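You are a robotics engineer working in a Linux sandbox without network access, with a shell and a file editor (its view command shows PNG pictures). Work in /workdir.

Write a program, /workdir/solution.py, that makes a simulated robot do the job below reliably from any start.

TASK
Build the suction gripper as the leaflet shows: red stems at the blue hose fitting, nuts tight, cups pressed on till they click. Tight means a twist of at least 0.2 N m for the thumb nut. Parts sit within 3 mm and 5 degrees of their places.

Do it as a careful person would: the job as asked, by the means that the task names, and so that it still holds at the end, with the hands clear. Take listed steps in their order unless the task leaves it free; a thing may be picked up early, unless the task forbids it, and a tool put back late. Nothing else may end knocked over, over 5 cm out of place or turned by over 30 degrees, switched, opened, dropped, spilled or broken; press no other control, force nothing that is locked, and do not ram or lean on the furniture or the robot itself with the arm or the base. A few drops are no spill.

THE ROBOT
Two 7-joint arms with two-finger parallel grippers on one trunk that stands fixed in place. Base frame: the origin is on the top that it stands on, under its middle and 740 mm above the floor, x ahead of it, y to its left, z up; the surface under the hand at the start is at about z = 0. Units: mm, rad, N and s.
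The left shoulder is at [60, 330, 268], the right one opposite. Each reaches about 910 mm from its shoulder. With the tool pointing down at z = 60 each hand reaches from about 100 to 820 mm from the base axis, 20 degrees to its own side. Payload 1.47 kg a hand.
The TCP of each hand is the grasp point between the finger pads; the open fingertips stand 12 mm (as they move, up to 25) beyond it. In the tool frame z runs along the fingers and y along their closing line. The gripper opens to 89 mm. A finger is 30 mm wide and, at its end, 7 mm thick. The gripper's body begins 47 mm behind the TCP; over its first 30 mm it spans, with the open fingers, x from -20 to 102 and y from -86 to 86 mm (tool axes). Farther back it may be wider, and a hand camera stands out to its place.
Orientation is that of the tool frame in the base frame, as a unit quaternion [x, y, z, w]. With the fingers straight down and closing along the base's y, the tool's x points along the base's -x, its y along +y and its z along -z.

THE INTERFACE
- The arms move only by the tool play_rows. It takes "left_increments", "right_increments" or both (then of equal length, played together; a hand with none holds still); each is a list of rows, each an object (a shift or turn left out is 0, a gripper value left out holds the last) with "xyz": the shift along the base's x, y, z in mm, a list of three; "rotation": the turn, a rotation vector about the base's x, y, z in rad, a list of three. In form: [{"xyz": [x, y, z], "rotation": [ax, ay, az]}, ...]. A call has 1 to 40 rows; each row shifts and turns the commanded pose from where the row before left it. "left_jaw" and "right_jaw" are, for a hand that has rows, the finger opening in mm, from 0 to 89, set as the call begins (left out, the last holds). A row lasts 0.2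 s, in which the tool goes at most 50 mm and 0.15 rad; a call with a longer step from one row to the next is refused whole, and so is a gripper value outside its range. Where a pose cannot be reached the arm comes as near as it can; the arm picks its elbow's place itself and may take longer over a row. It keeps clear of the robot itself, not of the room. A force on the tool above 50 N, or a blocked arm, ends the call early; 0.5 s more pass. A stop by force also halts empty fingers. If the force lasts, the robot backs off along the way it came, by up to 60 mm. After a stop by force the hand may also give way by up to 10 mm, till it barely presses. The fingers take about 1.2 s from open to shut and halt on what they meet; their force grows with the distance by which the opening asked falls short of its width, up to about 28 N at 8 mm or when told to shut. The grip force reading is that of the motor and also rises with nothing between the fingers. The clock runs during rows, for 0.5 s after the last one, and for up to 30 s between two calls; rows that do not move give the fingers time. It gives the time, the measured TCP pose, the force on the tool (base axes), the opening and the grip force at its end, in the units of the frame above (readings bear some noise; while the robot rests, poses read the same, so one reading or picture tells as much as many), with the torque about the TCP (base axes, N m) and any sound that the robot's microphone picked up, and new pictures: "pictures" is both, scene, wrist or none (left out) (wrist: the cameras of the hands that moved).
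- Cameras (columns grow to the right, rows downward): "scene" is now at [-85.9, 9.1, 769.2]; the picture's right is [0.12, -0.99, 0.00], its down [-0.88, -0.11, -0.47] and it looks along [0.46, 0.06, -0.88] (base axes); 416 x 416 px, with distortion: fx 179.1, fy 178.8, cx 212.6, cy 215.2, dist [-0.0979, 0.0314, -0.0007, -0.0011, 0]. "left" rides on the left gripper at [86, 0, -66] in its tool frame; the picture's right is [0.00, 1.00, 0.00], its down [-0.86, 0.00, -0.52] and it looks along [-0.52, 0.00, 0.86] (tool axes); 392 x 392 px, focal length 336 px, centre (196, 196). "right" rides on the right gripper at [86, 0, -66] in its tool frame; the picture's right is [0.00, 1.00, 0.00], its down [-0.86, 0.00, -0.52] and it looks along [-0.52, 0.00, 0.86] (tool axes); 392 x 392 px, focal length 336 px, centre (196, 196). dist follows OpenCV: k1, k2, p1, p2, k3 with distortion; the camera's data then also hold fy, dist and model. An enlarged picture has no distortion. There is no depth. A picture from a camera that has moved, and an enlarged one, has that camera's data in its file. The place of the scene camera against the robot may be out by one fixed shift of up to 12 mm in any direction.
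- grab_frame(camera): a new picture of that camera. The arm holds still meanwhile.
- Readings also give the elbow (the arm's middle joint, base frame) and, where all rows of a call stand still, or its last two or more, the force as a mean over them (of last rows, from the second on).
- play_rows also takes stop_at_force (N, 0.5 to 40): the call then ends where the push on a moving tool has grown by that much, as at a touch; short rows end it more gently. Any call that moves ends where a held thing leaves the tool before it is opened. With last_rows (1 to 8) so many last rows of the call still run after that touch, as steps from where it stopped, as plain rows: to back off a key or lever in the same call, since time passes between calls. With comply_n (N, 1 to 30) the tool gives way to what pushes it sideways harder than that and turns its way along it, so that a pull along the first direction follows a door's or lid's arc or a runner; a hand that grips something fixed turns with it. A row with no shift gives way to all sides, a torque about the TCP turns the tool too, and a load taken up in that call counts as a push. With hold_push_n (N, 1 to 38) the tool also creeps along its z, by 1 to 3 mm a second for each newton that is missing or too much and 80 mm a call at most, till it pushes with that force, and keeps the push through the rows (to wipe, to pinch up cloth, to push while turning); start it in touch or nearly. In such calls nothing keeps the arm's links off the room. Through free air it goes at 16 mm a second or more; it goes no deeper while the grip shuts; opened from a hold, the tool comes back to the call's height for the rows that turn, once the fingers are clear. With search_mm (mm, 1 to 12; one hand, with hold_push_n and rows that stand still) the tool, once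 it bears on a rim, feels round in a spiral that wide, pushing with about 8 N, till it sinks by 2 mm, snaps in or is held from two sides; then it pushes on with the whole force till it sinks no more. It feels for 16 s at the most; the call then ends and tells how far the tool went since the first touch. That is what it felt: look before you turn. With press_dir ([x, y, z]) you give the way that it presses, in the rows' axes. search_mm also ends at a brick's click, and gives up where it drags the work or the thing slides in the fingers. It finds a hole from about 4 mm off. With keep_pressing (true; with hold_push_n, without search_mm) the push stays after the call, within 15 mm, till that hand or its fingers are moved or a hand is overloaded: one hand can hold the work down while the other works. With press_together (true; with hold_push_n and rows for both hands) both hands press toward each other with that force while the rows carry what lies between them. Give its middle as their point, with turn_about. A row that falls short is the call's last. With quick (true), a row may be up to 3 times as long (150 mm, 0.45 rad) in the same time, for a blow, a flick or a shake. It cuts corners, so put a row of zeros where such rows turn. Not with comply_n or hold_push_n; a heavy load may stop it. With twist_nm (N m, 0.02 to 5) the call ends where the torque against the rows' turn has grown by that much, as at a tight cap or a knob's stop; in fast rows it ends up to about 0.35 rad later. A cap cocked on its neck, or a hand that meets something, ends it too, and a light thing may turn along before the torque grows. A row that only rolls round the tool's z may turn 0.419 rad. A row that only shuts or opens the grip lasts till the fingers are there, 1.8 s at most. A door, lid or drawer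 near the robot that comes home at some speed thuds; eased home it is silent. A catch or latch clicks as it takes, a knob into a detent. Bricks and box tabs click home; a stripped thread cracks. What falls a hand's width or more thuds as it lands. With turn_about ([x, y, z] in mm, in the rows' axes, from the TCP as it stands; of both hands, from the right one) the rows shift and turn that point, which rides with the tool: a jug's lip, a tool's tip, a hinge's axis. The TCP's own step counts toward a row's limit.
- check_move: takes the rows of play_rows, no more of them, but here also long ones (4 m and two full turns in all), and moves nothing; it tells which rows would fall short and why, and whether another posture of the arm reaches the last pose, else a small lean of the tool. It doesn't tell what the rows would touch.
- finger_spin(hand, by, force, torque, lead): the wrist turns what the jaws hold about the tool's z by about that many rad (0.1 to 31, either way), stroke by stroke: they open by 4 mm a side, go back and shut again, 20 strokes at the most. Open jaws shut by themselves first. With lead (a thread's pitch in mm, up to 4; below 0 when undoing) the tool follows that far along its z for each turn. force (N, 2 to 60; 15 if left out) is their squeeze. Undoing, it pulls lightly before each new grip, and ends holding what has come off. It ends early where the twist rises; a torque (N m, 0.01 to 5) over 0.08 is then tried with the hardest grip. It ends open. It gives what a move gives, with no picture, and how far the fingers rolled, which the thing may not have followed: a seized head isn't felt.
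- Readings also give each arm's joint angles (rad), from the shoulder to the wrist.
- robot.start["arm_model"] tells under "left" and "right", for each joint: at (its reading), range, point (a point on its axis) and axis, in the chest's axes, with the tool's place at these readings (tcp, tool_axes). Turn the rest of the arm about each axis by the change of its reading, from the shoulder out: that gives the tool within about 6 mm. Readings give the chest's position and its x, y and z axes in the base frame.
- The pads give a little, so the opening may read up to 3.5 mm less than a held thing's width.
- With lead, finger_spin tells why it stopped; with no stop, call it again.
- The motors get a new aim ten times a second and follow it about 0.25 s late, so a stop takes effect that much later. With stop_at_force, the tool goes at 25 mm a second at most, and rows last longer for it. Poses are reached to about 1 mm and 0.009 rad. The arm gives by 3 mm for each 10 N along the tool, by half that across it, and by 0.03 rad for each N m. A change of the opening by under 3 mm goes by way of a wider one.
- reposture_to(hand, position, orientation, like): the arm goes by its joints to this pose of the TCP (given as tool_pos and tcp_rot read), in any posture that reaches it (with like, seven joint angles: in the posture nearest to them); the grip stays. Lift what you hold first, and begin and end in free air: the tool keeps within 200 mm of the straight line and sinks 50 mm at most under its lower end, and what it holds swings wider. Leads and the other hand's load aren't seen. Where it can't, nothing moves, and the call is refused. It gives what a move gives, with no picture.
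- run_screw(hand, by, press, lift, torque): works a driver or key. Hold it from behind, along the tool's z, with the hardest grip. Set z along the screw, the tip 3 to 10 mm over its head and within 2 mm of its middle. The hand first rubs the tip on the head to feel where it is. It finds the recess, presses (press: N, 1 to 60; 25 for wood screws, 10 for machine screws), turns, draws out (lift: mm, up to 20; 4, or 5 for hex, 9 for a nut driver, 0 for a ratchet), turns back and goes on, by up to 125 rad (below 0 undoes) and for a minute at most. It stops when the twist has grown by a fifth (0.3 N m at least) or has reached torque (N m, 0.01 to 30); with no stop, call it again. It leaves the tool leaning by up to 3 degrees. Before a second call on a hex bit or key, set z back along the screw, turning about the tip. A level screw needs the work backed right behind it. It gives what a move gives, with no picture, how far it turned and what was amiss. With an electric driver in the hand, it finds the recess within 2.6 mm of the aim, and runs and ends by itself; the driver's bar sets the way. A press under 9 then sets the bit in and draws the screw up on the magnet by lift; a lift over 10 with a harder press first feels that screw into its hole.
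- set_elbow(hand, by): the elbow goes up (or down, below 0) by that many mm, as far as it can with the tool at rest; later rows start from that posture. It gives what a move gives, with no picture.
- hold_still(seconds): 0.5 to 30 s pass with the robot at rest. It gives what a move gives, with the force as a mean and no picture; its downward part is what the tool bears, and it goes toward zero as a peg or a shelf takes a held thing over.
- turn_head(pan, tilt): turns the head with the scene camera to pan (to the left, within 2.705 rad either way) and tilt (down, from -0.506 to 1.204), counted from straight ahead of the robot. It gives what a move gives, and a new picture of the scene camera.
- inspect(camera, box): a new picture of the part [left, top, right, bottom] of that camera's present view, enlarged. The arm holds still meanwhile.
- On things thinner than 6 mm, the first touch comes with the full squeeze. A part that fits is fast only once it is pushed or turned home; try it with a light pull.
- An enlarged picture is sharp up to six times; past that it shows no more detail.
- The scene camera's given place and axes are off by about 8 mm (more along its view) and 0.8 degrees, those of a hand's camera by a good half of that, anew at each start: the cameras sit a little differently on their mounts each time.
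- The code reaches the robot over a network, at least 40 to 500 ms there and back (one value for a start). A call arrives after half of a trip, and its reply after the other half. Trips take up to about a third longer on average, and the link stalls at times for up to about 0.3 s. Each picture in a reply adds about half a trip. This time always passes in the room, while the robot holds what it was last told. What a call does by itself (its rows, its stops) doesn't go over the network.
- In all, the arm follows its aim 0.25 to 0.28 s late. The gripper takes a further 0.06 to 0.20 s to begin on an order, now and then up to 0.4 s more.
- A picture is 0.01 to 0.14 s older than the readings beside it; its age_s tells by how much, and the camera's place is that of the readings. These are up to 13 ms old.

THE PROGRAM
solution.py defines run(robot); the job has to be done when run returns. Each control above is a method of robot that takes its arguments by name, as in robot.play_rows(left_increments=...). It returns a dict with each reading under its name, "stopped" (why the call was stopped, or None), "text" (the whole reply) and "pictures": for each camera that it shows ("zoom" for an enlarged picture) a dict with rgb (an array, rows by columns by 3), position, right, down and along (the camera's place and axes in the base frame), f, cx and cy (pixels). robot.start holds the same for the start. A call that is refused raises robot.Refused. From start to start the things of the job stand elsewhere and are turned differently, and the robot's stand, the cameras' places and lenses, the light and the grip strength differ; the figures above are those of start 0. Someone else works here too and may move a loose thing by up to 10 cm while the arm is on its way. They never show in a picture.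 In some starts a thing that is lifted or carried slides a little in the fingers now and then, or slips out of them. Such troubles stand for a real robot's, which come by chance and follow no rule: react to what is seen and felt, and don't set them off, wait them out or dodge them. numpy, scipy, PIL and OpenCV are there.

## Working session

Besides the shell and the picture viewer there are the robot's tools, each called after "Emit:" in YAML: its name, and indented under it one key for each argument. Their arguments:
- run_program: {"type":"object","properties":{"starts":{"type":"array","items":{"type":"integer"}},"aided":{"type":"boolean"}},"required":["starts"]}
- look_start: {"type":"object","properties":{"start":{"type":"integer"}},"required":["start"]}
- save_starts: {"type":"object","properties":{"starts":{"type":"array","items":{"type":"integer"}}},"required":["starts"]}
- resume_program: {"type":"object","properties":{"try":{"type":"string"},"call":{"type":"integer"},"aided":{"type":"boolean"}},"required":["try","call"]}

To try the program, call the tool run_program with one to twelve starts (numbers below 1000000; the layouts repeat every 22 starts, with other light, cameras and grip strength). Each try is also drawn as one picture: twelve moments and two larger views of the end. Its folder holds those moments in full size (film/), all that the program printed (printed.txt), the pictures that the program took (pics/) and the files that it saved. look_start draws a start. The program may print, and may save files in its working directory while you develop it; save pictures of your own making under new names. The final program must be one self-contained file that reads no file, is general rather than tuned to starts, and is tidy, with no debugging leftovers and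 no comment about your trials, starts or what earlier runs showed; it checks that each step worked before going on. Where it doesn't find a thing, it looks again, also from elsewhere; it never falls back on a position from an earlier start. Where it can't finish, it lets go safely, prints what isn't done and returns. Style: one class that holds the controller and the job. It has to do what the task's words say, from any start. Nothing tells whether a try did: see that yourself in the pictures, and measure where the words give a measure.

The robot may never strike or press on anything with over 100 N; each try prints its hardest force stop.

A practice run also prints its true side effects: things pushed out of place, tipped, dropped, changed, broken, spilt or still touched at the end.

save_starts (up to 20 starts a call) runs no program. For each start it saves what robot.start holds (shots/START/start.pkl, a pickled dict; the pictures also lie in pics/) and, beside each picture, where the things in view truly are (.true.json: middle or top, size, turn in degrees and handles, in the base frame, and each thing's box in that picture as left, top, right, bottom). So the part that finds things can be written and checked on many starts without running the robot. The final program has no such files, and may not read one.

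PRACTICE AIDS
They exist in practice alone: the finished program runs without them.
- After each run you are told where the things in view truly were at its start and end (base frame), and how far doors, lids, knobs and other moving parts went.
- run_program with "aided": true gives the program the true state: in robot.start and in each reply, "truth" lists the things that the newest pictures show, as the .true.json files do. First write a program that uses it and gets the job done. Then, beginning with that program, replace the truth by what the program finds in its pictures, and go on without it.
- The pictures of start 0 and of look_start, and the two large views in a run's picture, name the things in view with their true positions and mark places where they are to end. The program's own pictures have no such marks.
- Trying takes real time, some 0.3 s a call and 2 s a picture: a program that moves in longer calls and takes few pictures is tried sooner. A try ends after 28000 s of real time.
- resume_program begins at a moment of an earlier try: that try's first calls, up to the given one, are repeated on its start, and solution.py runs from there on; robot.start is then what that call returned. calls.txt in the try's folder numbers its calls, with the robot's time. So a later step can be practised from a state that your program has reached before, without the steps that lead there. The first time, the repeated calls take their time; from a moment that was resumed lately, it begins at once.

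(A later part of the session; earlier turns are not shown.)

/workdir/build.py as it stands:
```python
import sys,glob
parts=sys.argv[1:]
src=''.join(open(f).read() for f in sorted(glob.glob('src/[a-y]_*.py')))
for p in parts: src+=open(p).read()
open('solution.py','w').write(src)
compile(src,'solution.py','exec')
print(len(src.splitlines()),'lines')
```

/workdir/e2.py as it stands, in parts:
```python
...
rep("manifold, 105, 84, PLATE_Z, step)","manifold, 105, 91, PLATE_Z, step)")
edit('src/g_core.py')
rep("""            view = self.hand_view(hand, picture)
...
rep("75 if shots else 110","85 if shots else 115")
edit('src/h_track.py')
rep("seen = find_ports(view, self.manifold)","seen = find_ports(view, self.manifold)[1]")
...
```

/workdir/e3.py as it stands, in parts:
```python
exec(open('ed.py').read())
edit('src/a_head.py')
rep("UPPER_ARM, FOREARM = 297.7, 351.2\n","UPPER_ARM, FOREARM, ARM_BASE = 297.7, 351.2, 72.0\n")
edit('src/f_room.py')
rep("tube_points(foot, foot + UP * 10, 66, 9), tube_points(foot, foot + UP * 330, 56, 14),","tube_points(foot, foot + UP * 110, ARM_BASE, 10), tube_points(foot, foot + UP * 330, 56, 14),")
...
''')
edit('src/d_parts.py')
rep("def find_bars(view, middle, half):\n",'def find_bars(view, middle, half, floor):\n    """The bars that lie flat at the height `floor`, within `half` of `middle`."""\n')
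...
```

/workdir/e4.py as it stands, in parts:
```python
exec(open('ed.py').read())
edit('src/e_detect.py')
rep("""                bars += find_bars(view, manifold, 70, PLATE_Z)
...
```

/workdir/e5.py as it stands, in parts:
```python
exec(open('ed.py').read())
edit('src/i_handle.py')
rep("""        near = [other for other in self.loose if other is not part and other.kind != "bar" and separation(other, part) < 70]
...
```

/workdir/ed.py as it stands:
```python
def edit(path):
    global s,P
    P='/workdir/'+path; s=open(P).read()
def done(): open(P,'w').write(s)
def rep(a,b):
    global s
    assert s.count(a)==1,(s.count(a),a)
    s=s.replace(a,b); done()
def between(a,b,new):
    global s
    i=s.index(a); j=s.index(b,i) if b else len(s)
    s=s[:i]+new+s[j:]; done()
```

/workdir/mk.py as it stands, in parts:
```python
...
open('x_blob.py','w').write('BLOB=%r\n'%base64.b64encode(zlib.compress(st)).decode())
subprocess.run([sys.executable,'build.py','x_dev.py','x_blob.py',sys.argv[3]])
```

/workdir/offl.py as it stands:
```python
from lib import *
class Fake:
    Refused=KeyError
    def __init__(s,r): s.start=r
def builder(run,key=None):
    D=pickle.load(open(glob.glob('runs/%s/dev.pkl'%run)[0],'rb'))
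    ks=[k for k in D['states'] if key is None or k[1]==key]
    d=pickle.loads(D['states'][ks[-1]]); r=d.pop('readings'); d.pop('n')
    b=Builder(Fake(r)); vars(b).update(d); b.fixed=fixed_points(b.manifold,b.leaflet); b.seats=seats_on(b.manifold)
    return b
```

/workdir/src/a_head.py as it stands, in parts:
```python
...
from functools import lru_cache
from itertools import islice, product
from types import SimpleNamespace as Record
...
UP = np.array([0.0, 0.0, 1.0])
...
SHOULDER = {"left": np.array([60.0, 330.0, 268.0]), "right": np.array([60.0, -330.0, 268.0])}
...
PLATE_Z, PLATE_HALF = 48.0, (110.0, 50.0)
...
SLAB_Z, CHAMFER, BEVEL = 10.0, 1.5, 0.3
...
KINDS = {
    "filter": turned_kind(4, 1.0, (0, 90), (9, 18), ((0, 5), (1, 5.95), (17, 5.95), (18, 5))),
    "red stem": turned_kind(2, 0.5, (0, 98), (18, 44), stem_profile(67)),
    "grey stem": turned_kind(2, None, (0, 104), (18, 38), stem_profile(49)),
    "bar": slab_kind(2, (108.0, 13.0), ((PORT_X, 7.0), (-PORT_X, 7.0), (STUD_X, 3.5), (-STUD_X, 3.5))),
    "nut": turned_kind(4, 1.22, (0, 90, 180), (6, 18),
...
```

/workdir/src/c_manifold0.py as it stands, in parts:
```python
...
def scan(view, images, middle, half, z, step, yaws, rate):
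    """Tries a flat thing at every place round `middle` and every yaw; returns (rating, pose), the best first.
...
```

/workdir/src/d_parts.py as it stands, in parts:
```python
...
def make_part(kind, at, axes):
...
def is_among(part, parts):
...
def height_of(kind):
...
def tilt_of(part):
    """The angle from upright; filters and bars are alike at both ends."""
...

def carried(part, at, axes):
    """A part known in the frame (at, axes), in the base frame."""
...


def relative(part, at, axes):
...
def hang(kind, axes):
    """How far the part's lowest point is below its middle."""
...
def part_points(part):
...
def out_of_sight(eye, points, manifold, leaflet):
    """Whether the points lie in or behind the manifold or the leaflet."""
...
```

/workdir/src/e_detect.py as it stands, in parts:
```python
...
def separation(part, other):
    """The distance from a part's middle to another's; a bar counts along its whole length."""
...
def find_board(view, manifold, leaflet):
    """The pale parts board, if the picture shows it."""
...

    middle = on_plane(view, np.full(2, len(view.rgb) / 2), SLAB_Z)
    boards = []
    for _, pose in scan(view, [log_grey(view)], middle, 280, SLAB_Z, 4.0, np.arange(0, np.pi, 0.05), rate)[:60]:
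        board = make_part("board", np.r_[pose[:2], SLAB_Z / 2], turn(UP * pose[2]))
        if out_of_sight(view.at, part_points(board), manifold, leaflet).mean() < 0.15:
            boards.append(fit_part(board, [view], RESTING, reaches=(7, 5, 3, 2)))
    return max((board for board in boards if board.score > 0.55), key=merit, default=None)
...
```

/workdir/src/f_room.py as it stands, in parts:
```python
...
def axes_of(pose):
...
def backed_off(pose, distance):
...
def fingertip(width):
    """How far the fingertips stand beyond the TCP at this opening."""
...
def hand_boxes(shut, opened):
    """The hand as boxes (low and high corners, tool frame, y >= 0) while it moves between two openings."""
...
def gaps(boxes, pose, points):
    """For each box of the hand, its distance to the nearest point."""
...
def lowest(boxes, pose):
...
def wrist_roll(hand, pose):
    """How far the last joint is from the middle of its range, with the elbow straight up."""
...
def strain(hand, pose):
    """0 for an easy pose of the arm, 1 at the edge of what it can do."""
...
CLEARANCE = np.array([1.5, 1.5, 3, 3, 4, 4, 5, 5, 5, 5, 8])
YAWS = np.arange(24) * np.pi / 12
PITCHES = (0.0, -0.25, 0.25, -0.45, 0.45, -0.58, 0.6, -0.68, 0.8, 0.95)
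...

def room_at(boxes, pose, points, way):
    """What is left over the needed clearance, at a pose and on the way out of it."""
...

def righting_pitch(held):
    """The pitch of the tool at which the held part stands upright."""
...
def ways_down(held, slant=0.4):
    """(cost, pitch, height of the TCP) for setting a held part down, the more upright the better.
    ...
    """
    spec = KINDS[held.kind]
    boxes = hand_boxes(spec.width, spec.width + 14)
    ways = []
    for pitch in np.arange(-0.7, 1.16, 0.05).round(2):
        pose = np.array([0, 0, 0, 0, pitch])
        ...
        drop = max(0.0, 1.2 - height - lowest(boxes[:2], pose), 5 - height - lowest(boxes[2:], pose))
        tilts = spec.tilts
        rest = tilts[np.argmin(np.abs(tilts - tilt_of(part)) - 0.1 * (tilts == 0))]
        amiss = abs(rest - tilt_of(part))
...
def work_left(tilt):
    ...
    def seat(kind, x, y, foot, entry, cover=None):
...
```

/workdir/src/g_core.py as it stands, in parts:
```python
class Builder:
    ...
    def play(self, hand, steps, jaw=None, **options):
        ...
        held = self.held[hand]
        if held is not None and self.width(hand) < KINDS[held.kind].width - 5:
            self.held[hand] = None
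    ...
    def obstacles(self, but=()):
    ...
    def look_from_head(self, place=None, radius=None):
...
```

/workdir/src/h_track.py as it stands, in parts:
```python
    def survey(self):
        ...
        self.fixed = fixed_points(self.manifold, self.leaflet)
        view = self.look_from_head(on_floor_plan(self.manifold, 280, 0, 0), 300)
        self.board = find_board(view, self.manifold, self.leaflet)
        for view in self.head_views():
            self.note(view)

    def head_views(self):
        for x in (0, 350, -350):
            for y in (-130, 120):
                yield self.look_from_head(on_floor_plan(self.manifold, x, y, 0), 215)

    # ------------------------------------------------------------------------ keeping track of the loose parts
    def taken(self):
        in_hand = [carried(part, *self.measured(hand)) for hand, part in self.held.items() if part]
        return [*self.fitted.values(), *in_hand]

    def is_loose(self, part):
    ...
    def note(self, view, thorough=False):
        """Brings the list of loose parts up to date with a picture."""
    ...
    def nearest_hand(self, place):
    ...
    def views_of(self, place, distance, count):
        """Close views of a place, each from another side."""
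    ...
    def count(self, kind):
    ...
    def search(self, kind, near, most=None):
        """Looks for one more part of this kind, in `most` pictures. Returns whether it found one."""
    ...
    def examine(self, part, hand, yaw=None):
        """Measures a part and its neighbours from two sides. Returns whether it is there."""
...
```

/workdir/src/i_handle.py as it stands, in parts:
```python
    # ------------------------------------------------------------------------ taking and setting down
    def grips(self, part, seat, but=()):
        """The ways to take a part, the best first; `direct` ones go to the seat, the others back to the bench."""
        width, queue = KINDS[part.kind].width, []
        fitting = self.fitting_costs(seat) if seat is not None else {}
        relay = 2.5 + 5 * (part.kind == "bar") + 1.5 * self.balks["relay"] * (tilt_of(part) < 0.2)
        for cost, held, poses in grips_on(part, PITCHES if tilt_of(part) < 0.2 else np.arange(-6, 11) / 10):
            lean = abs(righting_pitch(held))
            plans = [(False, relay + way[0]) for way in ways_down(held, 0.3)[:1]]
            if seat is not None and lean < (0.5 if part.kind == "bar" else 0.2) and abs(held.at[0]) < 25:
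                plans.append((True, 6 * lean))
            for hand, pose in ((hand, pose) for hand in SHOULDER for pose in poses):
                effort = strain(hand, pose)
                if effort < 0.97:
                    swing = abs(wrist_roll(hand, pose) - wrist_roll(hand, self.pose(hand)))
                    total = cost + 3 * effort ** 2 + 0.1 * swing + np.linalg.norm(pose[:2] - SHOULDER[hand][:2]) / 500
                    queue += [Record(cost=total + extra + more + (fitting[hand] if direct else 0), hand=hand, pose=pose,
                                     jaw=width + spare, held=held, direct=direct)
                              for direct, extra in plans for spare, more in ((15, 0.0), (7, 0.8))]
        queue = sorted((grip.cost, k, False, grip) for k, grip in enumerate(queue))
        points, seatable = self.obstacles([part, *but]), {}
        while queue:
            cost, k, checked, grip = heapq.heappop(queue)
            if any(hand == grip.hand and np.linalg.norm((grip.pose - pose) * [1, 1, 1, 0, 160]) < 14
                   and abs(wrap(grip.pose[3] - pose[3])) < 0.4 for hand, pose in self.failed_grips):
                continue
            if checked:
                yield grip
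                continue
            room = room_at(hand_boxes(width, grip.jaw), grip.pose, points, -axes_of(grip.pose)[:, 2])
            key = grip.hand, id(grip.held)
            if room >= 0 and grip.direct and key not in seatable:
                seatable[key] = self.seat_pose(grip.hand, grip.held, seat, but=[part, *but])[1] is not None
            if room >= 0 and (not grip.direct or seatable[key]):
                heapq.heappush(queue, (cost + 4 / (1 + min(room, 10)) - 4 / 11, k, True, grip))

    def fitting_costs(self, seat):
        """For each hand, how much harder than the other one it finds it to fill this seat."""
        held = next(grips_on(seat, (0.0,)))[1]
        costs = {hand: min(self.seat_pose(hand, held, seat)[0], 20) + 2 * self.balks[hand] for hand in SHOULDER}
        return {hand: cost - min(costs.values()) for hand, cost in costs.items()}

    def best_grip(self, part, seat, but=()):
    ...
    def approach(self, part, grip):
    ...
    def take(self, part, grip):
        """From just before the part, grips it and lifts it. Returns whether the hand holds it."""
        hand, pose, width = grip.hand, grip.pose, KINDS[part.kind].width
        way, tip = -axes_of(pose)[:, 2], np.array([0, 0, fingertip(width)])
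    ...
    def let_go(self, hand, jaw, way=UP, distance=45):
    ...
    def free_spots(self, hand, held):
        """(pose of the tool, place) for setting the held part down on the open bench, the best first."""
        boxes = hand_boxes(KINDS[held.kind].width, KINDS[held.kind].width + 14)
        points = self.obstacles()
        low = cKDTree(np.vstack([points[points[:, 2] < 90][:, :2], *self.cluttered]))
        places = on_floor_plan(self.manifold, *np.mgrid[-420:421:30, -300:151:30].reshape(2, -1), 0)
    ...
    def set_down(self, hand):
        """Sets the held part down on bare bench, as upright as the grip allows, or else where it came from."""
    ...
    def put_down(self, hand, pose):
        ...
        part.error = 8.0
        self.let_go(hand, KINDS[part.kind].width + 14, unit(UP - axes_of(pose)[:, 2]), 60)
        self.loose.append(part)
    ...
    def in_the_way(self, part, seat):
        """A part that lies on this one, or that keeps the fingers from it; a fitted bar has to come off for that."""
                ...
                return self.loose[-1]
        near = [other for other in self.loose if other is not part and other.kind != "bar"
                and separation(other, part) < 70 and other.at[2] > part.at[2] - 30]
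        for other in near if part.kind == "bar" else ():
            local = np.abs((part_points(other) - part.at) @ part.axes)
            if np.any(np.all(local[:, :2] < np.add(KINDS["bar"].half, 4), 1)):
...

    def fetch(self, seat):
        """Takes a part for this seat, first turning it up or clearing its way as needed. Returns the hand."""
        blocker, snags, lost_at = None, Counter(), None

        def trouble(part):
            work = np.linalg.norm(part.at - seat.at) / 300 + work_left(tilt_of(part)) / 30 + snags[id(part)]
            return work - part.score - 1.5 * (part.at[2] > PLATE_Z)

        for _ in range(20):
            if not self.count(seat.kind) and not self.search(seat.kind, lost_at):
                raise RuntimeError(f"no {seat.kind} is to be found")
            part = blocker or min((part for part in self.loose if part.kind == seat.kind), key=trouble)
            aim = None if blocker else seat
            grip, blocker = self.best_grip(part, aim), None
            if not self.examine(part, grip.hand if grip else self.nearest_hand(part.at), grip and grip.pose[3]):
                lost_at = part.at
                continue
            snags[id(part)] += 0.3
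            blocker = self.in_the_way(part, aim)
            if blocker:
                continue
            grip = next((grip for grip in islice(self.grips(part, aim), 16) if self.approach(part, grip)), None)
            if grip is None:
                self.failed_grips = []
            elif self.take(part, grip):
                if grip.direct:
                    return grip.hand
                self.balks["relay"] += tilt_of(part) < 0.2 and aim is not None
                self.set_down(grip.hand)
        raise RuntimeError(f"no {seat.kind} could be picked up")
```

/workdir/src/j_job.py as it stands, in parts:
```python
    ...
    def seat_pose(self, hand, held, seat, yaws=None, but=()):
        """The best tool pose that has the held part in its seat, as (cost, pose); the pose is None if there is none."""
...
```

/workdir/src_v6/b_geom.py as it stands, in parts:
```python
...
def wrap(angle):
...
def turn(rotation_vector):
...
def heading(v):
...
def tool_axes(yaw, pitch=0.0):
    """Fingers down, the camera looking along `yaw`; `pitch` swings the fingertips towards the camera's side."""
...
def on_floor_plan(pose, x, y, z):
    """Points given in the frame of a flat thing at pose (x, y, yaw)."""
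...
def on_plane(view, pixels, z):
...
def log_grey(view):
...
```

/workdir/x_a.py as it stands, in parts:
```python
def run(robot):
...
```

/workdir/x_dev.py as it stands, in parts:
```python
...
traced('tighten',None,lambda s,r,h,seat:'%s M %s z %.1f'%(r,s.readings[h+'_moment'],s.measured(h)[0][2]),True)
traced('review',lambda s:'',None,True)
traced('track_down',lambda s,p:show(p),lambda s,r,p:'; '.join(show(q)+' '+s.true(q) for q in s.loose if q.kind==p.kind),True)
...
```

View /workdir/v/a.png

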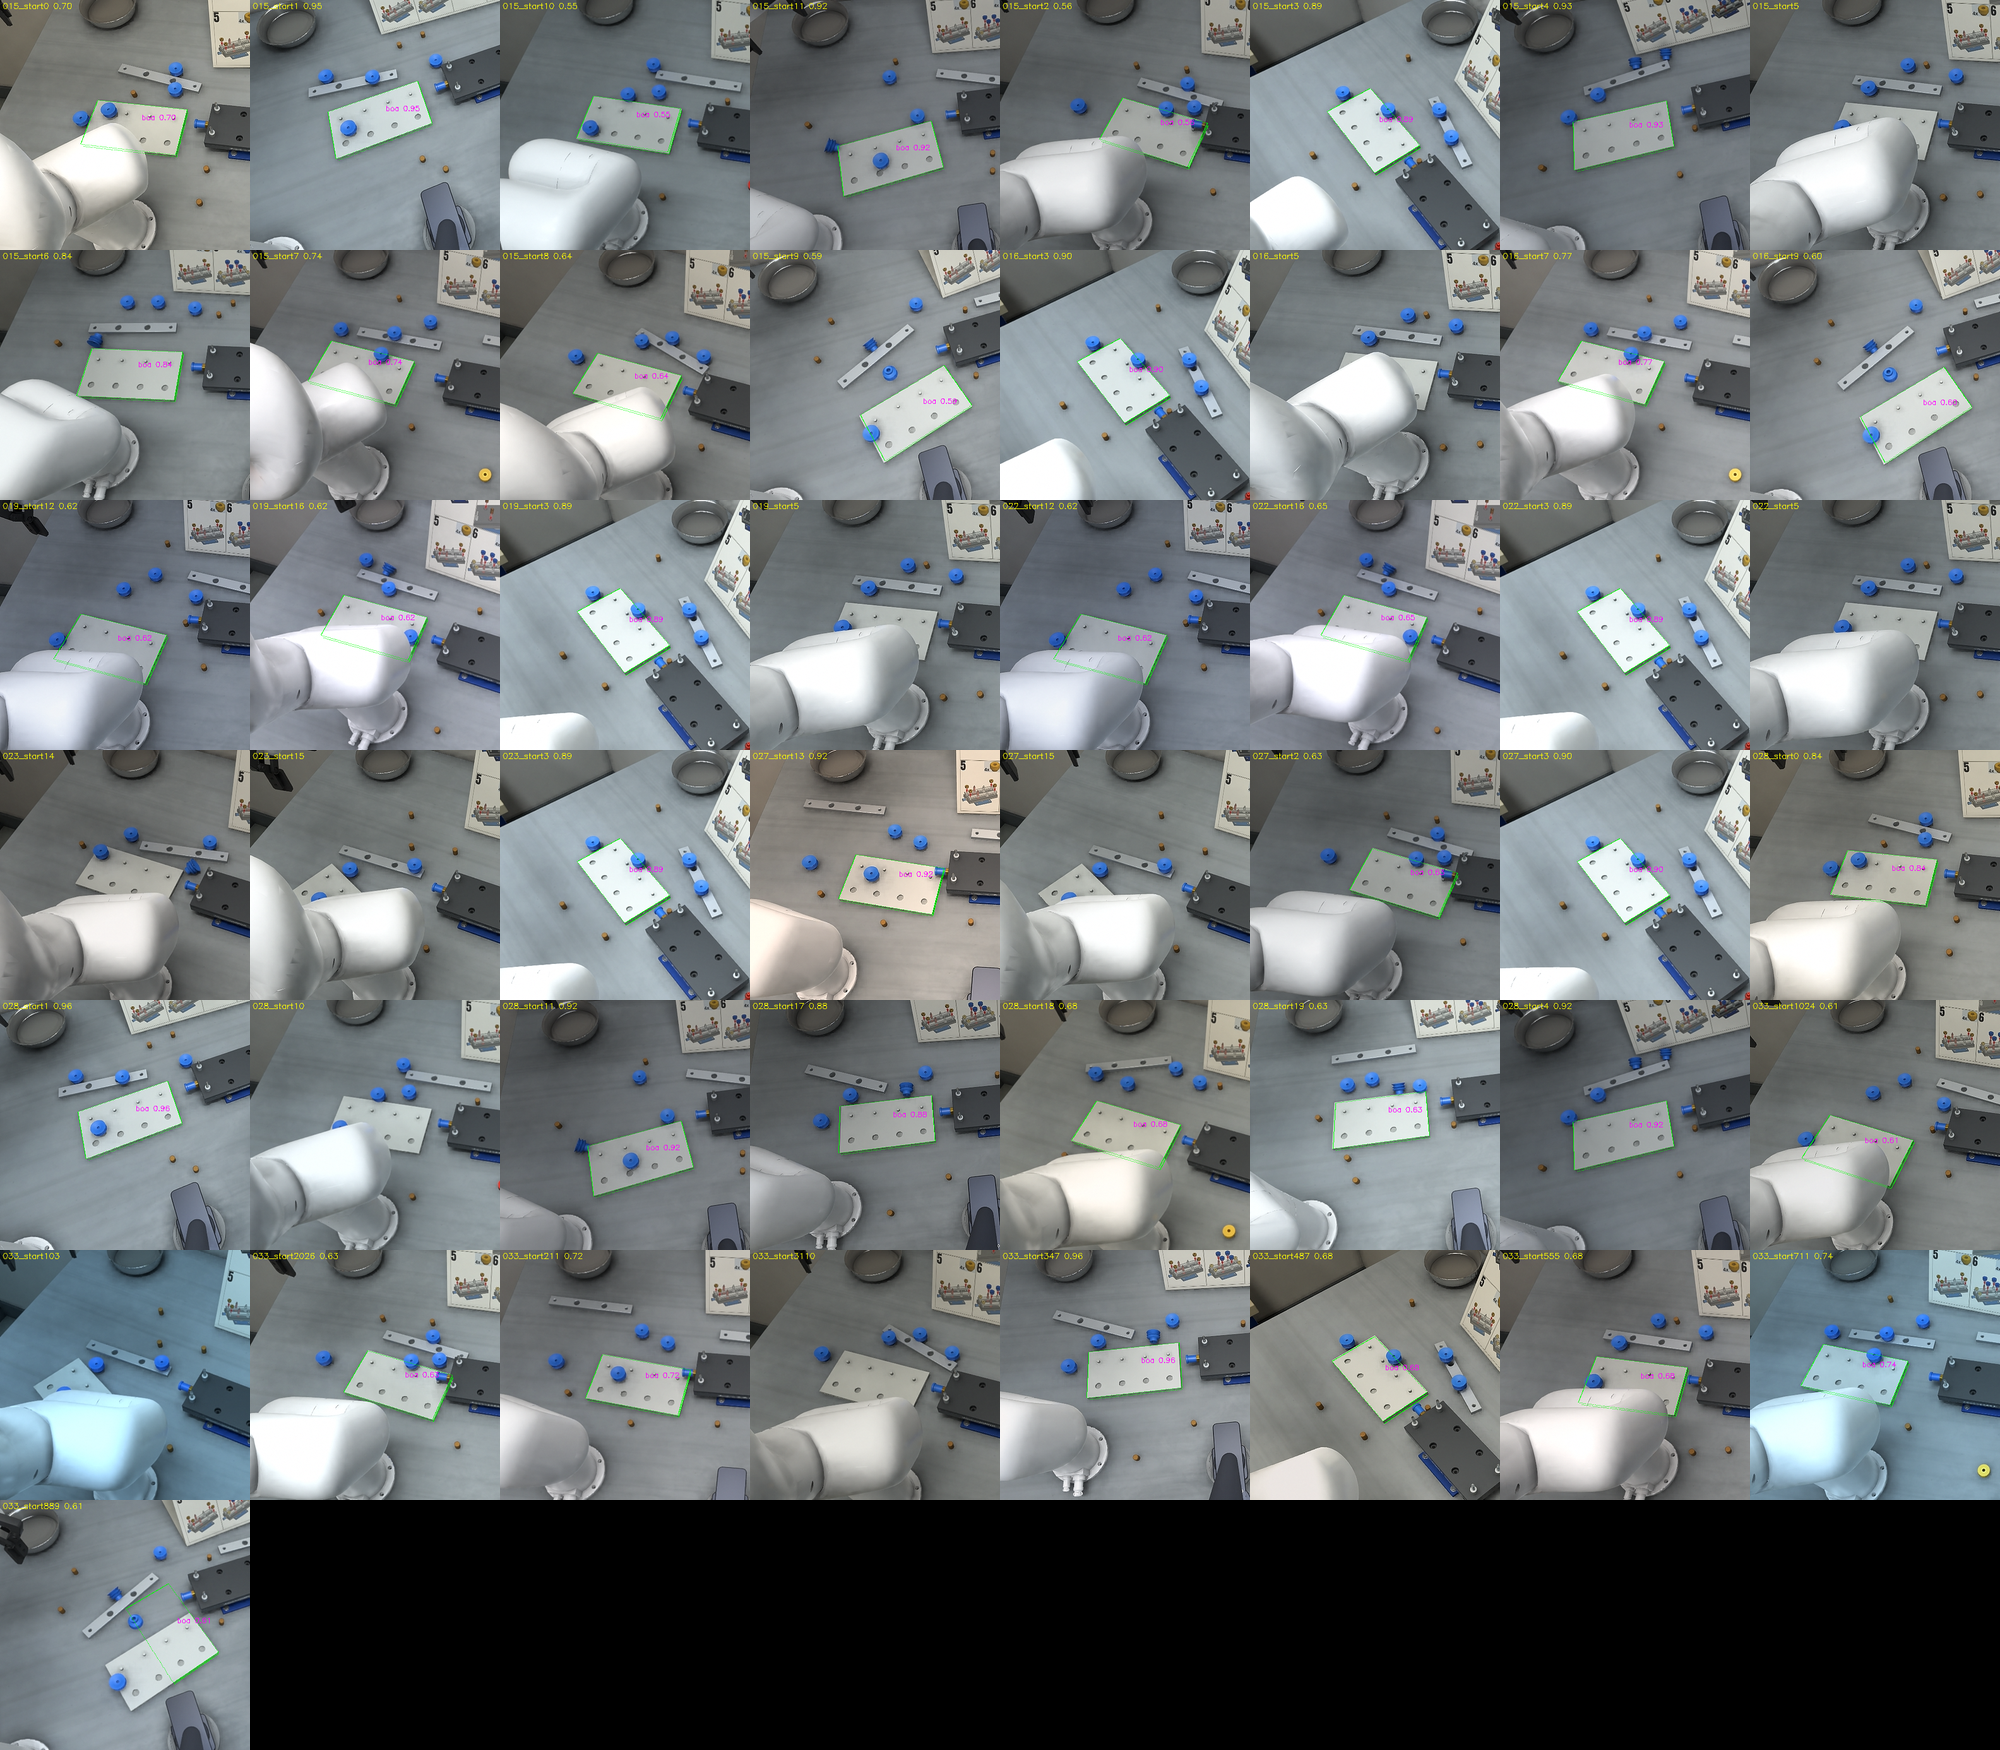

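```bash
cd /workdir && cp -r src src_v7 && python - <<'E'
exec(open('ed.py').read())
edit('src/e_detect.py')
rep('''    middle = on_plane(view, np.full(2, len(view.rgb) / 2), SLAB_Z)
    boards = []
    for _, pose in scan(view, [log_grey(view)], middle, 280, SLAB_Z, 4.0, np.arange(0, np.pi, 0.05), rate)[:60]:
        board = make_part("board", np.r_[pose[:2], SLAB_Z / 2], turn(UP * pose[2]))
        if out_of_sight(view.at, part_points(board), manifold, leaflet).mean() < 0.15:
''','''    def is_pale(pose):
        grey, _, seen = top_view(view, log_grey(view), pose, x + 24, y + 24, SLAB_Z, 4.0)
        inside = np.pad(np.ones(np.subtract(grey.shape, 14), bool), 7)
        bench = np.percentile(grey[seen & ~inside], 45) if np.any(seen & ~inside) else np.inf
        return np.mean((seen & (grey > bench + 0.12))[inside]) > 0.72

    middle = on_plane(view, np.full(2, len(view.rgb) / 2), SLAB_Z)
    boards = []
    for _, pose in scan(view, [log_grey(view)], middle, 280, SLAB_Z, 4.0, np.arange(0, np.pi, 0.05), rate)[:60]:
        board = make_part("board", np.r_[pose[:2], SLAB_Z / 2], turn(UP * pose[2]))
        if is_pale(pose) and out_of_sight(view.at, part_points(board), manifold, leaflet).mean() < 0.15:
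''')
edit('src/h_track.py')
rep('''        view = self.look_from_head(on_floor_plan(self.manifold, 280, 0, 0), 300)
        self.board = find_board(view, self.manifold, self.leaflet)
        for view in self.head_views():
            self.note(view)
''','''        for view in self.head_views():
            self.note(view)
        self.look_for_board()

    def look_for_board(self):
        """Finds the parts board beyond the hose fitting: with the head's camera or, in doubt, with a hand's."""
        place, boards = on_floor_plan(self.manifold, 270, 0, 0), []
        for view in chain([self.look_from_head(place, 300)], self.views_of(place, 420, 2)):
            boards += filter(None, [find_board(view, self.manifold, self.leaflet)])
            self.board = max(boards, key=merit, default=None)
            if boards and self.board.score > 0.7:
                return
''')
edit('src/a_head.py')
rep('from itertools import islice, product','from itertools import chain, islice, product')

edit('src/d_parts.py')
rep('''def carried(part, at, axes):''','''def is_end_on(held):
    """Whether a held part has its ends, not its sides, between the pads."""
    return abs(held.axes[1, 2]) > 0.7


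def span_of(held):
    return height_of(held.kind) if is_end_on(held) else KINDS[held.kind].width


def carried(part, at, axes):''')

edit('src/f_room.py')
between('def room_at(','def righting_pitch','''def room_at(boxes, pose, points, way, least=0.0):
    """What is left over the needed clearance, at a pose and on the way out of it; it stops looking below `least`."""
    points = points[np.linalg.norm(points - pose[:3], axis=1) < 400]
    room = 60.0 if lowest(boxes[2:], pose) > 4 else least - 1
    for distance in (0, 12, 28, 50):
        if room < least:
            break
        room = min(room, (gaps(boxes, np.r_[pose[:3] + distance * way, pose[3:]], points) - CLEARANCE).min())
    return room


def grips_on(part, pitches, cornered=False):
    """The ways in which the pads can close on the part without touching what it lies on.

    A cornered part may also be held at the pads' edge or, if it lies, by its ends.
    Yields (cost, the part in the tool frame, the tool poses that hold it so).
    """
    spec, axis, own = KINDS[part.kind], part.axes[:, 2], part_points(part)
    floor = max(0.0, part.at[2] - hang(part.kind, part.axes))
    stands = np.sin(tilt_of(part)) < 0.12
    all_round = stands and not spec.half

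    def grip(yaw, pitch, offset, zone, width):
        tip, shut, length = fingertip(width), hand_boxes(width + 4, width + 4), np.linalg.norm(zone[-1] - zone[0])
        square = stands and pitch == 0
        depth = length / 2 if square else np.clip(length / 2, 6, 8)
        pose = np.r_[zone[6] - tool_axes(yaw, pitch) @ [offset, 0, tip - depth], yaw, pitch]
        pose = backed_off(pose, max(0.0, floor + 1.5 - lowest(shut[:1], pose)) / np.cos(pitch))
        for rise in (0, 4, 8):
            local = (zone - pose[:3] - UP * rise) @ axes_of(pose)
            covered = np.mean((np.abs(local[:, 0]) < 14) & (local[:, 2] < tip - 2) & (local[:, 2] > -12)) * length
            if covered > 3.5 and (square or gaps(shut, pose, own - UP * rise).min() > 0.5):
                bare = max(0.0, min(length - 2.5, 11) - covered)
                return 0.06 * abs(offset) + abs(pitch) + 0.2 * bare, pose + [0, 0, rise, 0, 0]
        return None, None

    along = heading(part.axes[:, 0] if spec.half else axis)
    middle = part.at + np.outer(np.linspace(*spec.grip, 13) - height_of(part.kind) / 2, axis)
    holds = [(abs(x) / 15, along, middle + x * part.axes[:, 0], spec.width)
             for x in ((0, 35, -35, 55, -55, 75, -75) if spec.half else (0,))]
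    if cornered and abs(axis[2]) < 0.1:
        holds.append((1.0, along + np.pi / 2, part.at + np.outer(np.linspace(-4, 4, 13), UP), height_of(part.kind)))
    offsets = (0, 5, -5, 9, -9) + (12, -12) * cornered if stands else (0, 4, -4, 8, -8, 12, -12, 16, -16)
    for (extra, along, zone, width), pitch, offset in product(holds, pitches, offsets):
        for yaw in (0.0,) if all_round else (along, along + np.pi):
            cost, pose = grip(yaw, pitch, offset, zone, width)
            if pose is not None:
                yield cost + extra, relative(part, pose[:3], axes_of(pose)), [
                    np.r_[zone[6] + turn(UP * more) @ (pose[:3] - zone[6]), yaw + more, pitch]
                    for more in (YAWS if all_round else (0.0,))]


''')
rep('''    spec = KINDS[held.kind]
    boxes = hand_boxes(spec.width, spec.width + 14)
    ways = []
''','''    boxes, tilts, ways = hand_boxes(span_of(held), span_of(held) + 14), KINDS[held.kind].tilts, []
''')
rep('''        tilts = spec.tilts
''','')
edit('src/g_core.py')
rep('self.width(hand) < KINDS[held.kind].width - 5','self.width(hand) < span_of(held) - 5')

edit('src/i_handle.py')
between('    def grips(self','    def fitting_costs','''    def grips(self, part, seat, but=()):
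        """The ways to take a part, the best first; `direct` ones go to the seat, the others back to the bench.

        After each time that none was of use, tighter and more awkward ones count too.
        """
        queue, need = [], min(self.balks["grip"], 2)
        fitting = self.fitting_costs(seat) if seat is not None else {}
        relay = 2.5 + 5 * (part.kind == "bar") + 1.5 * self.balks["relay"] * (tilt_of(part) < 0.2)
        for cost, held, poses in grips_on(part, PITCHES if tilt_of(part) < 0.2 else np.arange(-6, 11) / 10, need > 0):
            lean = np.pi / 2 if is_end_on(held) else abs(righting_pitch(held))
            plans = [(False, relay + way[0]) for way in ways_down(held, 0.3)[:1]]
            if seat is not None and lean < (0.5 if part.kind == "bar" else 0.2) and abs(held.at[0]) < 25:
                plans.append((True, 6 * lean))
            for hand, pose in product(SHOULDER, poses):
                effort = strain(hand, pose)
                if effort < 0.97 + 0.1 * need:
                    swing = abs(wrist_roll(hand, pose) - wrist_roll(hand, self.pose(hand)))
                    total = cost + 3 * effort ** 2 + 0.1 * swing + np.linalg.norm(pose[:2] - SHOULDER[hand][:2]) / 500
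                    queue += [Record(cost=total + extra + more + (fitting[hand] if direct else 0), hand=hand, pose=pose,
                                     jaw=span_of(held) + spare, held=held, direct=direct)
                              for direct, extra in plans for spare, more in ((15, 0.0), (7, 0.8))]
        queue = sorted((grip.cost, k, False, grip) for k, grip in enumerate(queue))
        points, seatable, least = self.obstacles([part, *but]), {}, -0.6 * need
        while queue:
            cost, k, checked, grip = heapq.heappop(queue)
            if any(hand == grip.hand and np.linalg.norm((grip.pose - pose) * [1, 1, 1, 0, 160]) < 14
                   and abs(wrap(grip.pose[3] - pose[3])) < 0.4 for hand, pose in self.failed_grips):
                continue
            if checked:
                yield grip
                continue
            boxes, key = hand_boxes(span_of(grip.held), grip.jaw), (grip.hand, id(grip.held))
            room = room_at(boxes, grip.pose, points, -axes_of(grip.pose)[:, 2], least)
            if room >= least and grip.direct and key not in seatable:
                seatable[key] = self.seat_pose(grip.hand, grip.held, seat, but=[part, *but])[1] is not None
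            if room >= least and (not grip.direct or seatable[key]):
                tightness = 4 / (1 + np.clip(room, 0, 10)) - 4 / 11 - 5 * min(room, 0)
                heapq.heappush(queue, (cost + tightness, k, True, grip))

''')
rep('hand, pose, width = grip.hand, grip.pose, KINDS[part.kind].width','hand, pose, width = grip.hand, grip.pose, span_of(grip.held)')
rep('''        boxes = hand_boxes(KINDS[held.kind].width, KINDS[held.kind].width + 14)
        points = self.obstacles()
''','''        boxes, points = hand_boxes(span_of(held), span_of(held) + 14), self.obstacles()
''')
rep('self.let_go(hand, KINDS[part.kind].width + 14, unit','self.let_go(hand, span_of(self.held[hand]) + 14, unit')
rep('''        near = [other for other in self.loose if other is not part and other.kind != "bar"
                and separation(other, part) < 70 and other.at[2] > part.at[2] - 30]
        for other in near if part.kind == "bar" else ():
''','''        near = [other for other in self.loose if other is not part and (other.kind != "bar" or self.balks["grip"])
                and min(separation(other, part), separation(part, other)) < 70 and other.at[2] > part.at[2] - 30]
        for other in near if part.kind == "bar" else ():
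''')
between('    def fetch(self',None,'''    def fetch(self, seat):
        """Takes a part for this seat, first turning it up or clearing its way as needed. Returns the hand."""
        blocked, snags, lost_at, blocker = [], Counter(), None, None

        def trouble(part):
            work = np.linalg.norm(part.at - seat.at) / 300 + work_left(tilt_of(part)) / 30 + snags[id(part)]
            return work - part.score - 1.5 * (part.at[2] > PLATE_Z)

        for _ in range(20):
            if not self.count(seat.kind) and not self.search(seat.kind, lost_at):
                raise RuntimeError(f"no {seat.kind} is to be found")
            part = blocker or min((part for part in self.loose if part.kind == seat.kind), key=trouble)
            aim, blocked = (None, [*blocked, part]) if blocker else (seat, [part])
            grip, blocker = self.best_grip(part, aim), None
            if grip is None:
                self.failed_grips = []
            if not self.examine(part, grip.hand if grip else self.nearest_hand(part.at), grip and grip.pose[3]):
                lost_at = part.at
                continue
            snags[id(part)] += 0.3
            blocker = self.in_the_way(part, aim)
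            if blocker and not is_among(blocker, blocked):
                continue
            blocker = None
            grip = next((grip for grip in islice(self.grips(part, aim), 16) if self.approach(part, grip)), None)
            if grip is None:
                self.balks["grip"] += 1
                if self.balks["grip"] % 4 == 1:
                    self.look_for_board()
            elif self.take(part, grip):
                if grip.direct:
                    return grip.hand
                self.balks["relay"] += tilt_of(part) < 0.2 and aim is not None
                self.set_down(grip.hand)
        raise RuntimeError(f"no {seat.kind} could be picked up")
''')
E
grep -n "KINDS\[.*\].width" src/*.py; python t_bd.py
```

```text
src/d_parts.py:33:    return height_of(held.kind) if is_end_on(held) else KINDS[held.kind].width
src/j_job.py:5:        width, points = KINDS[held.kind].width, self.obstacles(but)
src/j_job.py:112:                return self.width(hand) > KINDS["nut"].width - 5
src/j_job.py:119:        width, self.held[hand], snug = KINDS["nut"].width, None, False
src/j_job.py:142:                self.let_go(hand, KINDS[seat.kind].width + 9, UP, max(45, seat.entry + 20))
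49
```

View /workdir/v/a.png

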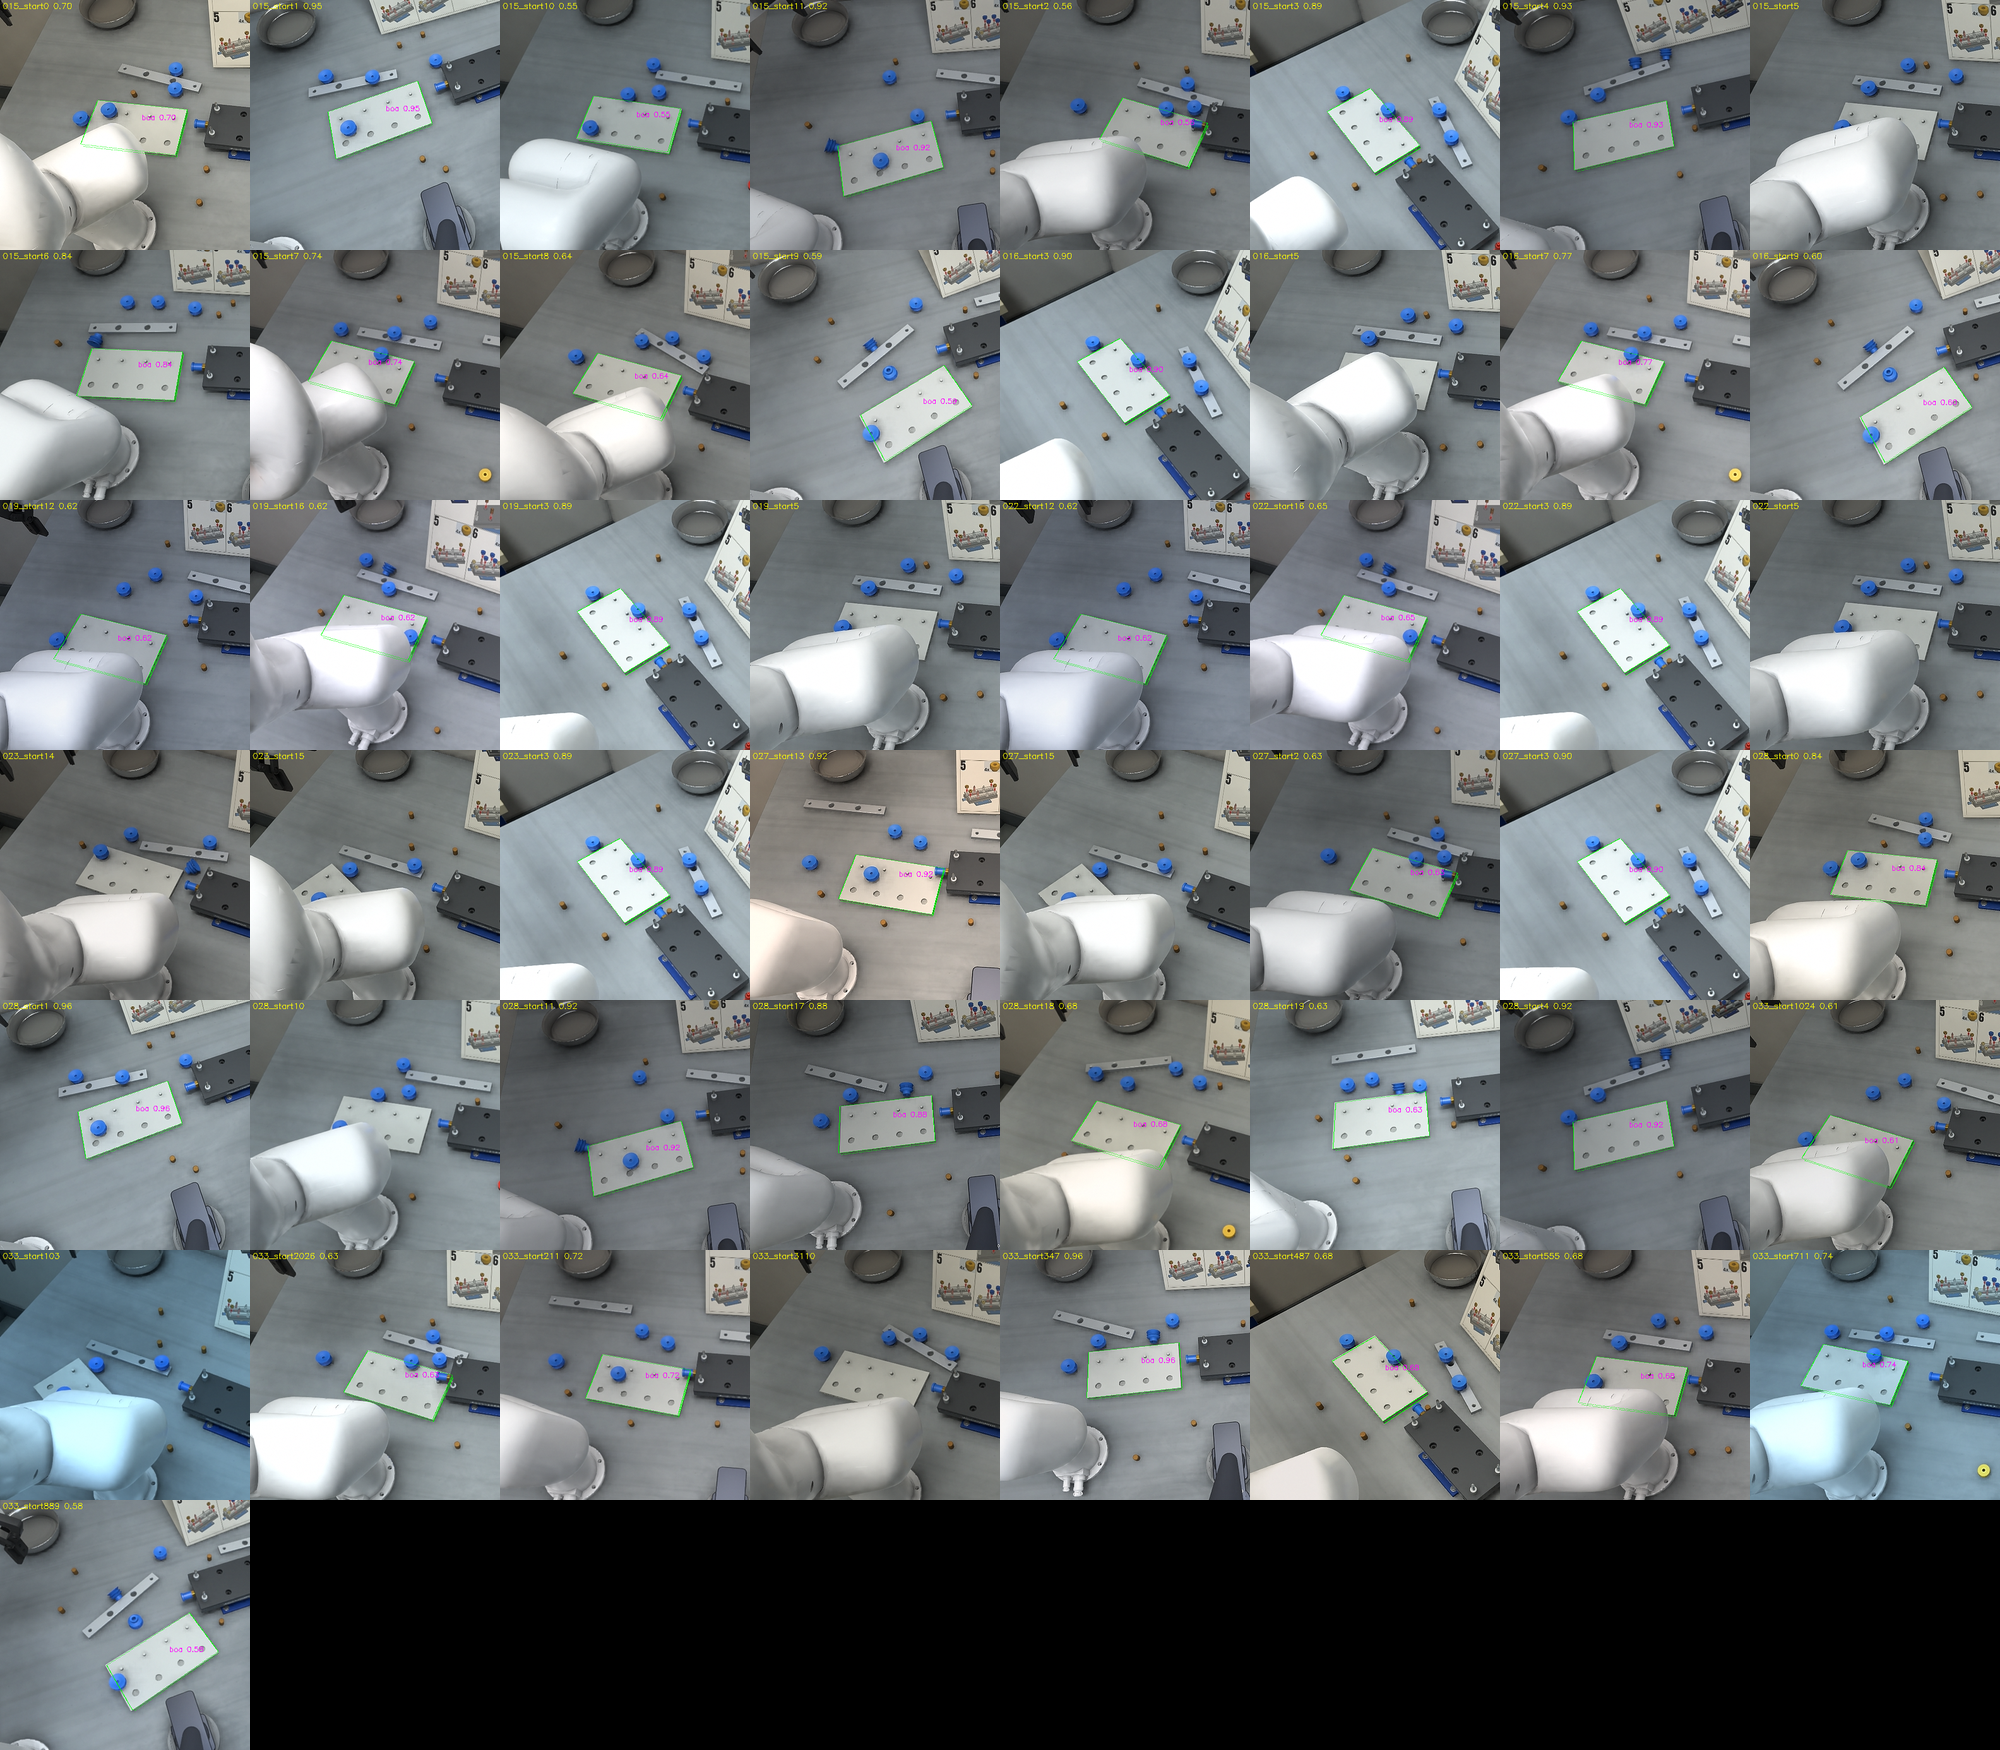

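```bash
cd /workdir && cat > t_sw.py <<'E'
from t_f import *
run,kind,lying,seed=sys.argv[1],sys.argv[2],int(sys.argv[3]),int(sys.argv[4])
b=setup(run); b.taken_from={}; rng=np.random.default_rng(seed)
n0={'filter':3,'nut':13,'cup':17,'red stem':5,'grey stem':7}[kind]; b.fitted={n:b.seats[n] for n in range(n0)}; seat=b.seats[n0]
pts=b.obstacles(); tree=cKDTree(pts); out=[]
t0=time.time()
while time.time()-t0<float(sys.argv[5]):
    x,y=rng.uniform(-300,450),rng.uniform(-200,190)
    at=on_floor_plan(b.manifold,x,y,0)
    ax=turn(UP*rng.uniform(0,6.3))@turn([0,KINDS[kind].tilts[lying],0]); at[2]=hang(kind,ax)
    p=make_part(kind,at,ax); d=tree.query(part_points(p))[0].min()
    if not 2.5<d<45 or at[0]<60: continue
    if abs(x)<112 and abs(y)<52: continue
    if b.board is not None and np.all(np.abs((at-b.board.at)@b.board.axes)[:2]<[112,62]): continue
    if min(np.linalg.norm((at-s)[:2]) for s in SHOULDER.values())<78: continue
    l=(at-np.r_[b.leaflet[:2],0])@turn(UP*b.leaflet[2])
    if l[0]>0 and abs(l[1])<210: continue
    b.loose=[p]; lev=3
    for need in (0,1,2):
        b.balks=Counter(grip=need); g=b.best_grip(p,seat)
        if g: lev=need; break
    print(run,kind,lying,'%.0f %.0f'%(at[0],at[1]),'m %.0f %.0f'%(x,y),'d %.1f'%d,'lev',lev,g and (g.hand,round(g.pose[4],2),g.direct,is_end_on(g.held)),flush=True)
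E
export OMP_NUM_THREADS=1 OPENBLAS_NUM_THREADS=1
(nice python t_sw.py 028_start18 filter 0 1 450 > sw1.txt 2>&1; nice python t_sw.py 028_start18 filter 1 2 450 > sw2.txt 2>&1) > /dev/null 2>&1 &
python - <<'E'
exec(open('ed.py').read())
edit('x_dev.py')
rep("traced('review'","traced('look_for_board',None,lambda s,r:s.board and (s.board.at,round(np.degrees(heading(s.board.axes[:,0]))),round(s.board.score,2)))\ntraced('in_the_way',None,lambda s,r,p,seat:'%s need %d'%(show(r),s.balks['grip']))\ntraced('review'")
E
python build.py x_dev.py x_a.py
```

```text
2145 lines
```

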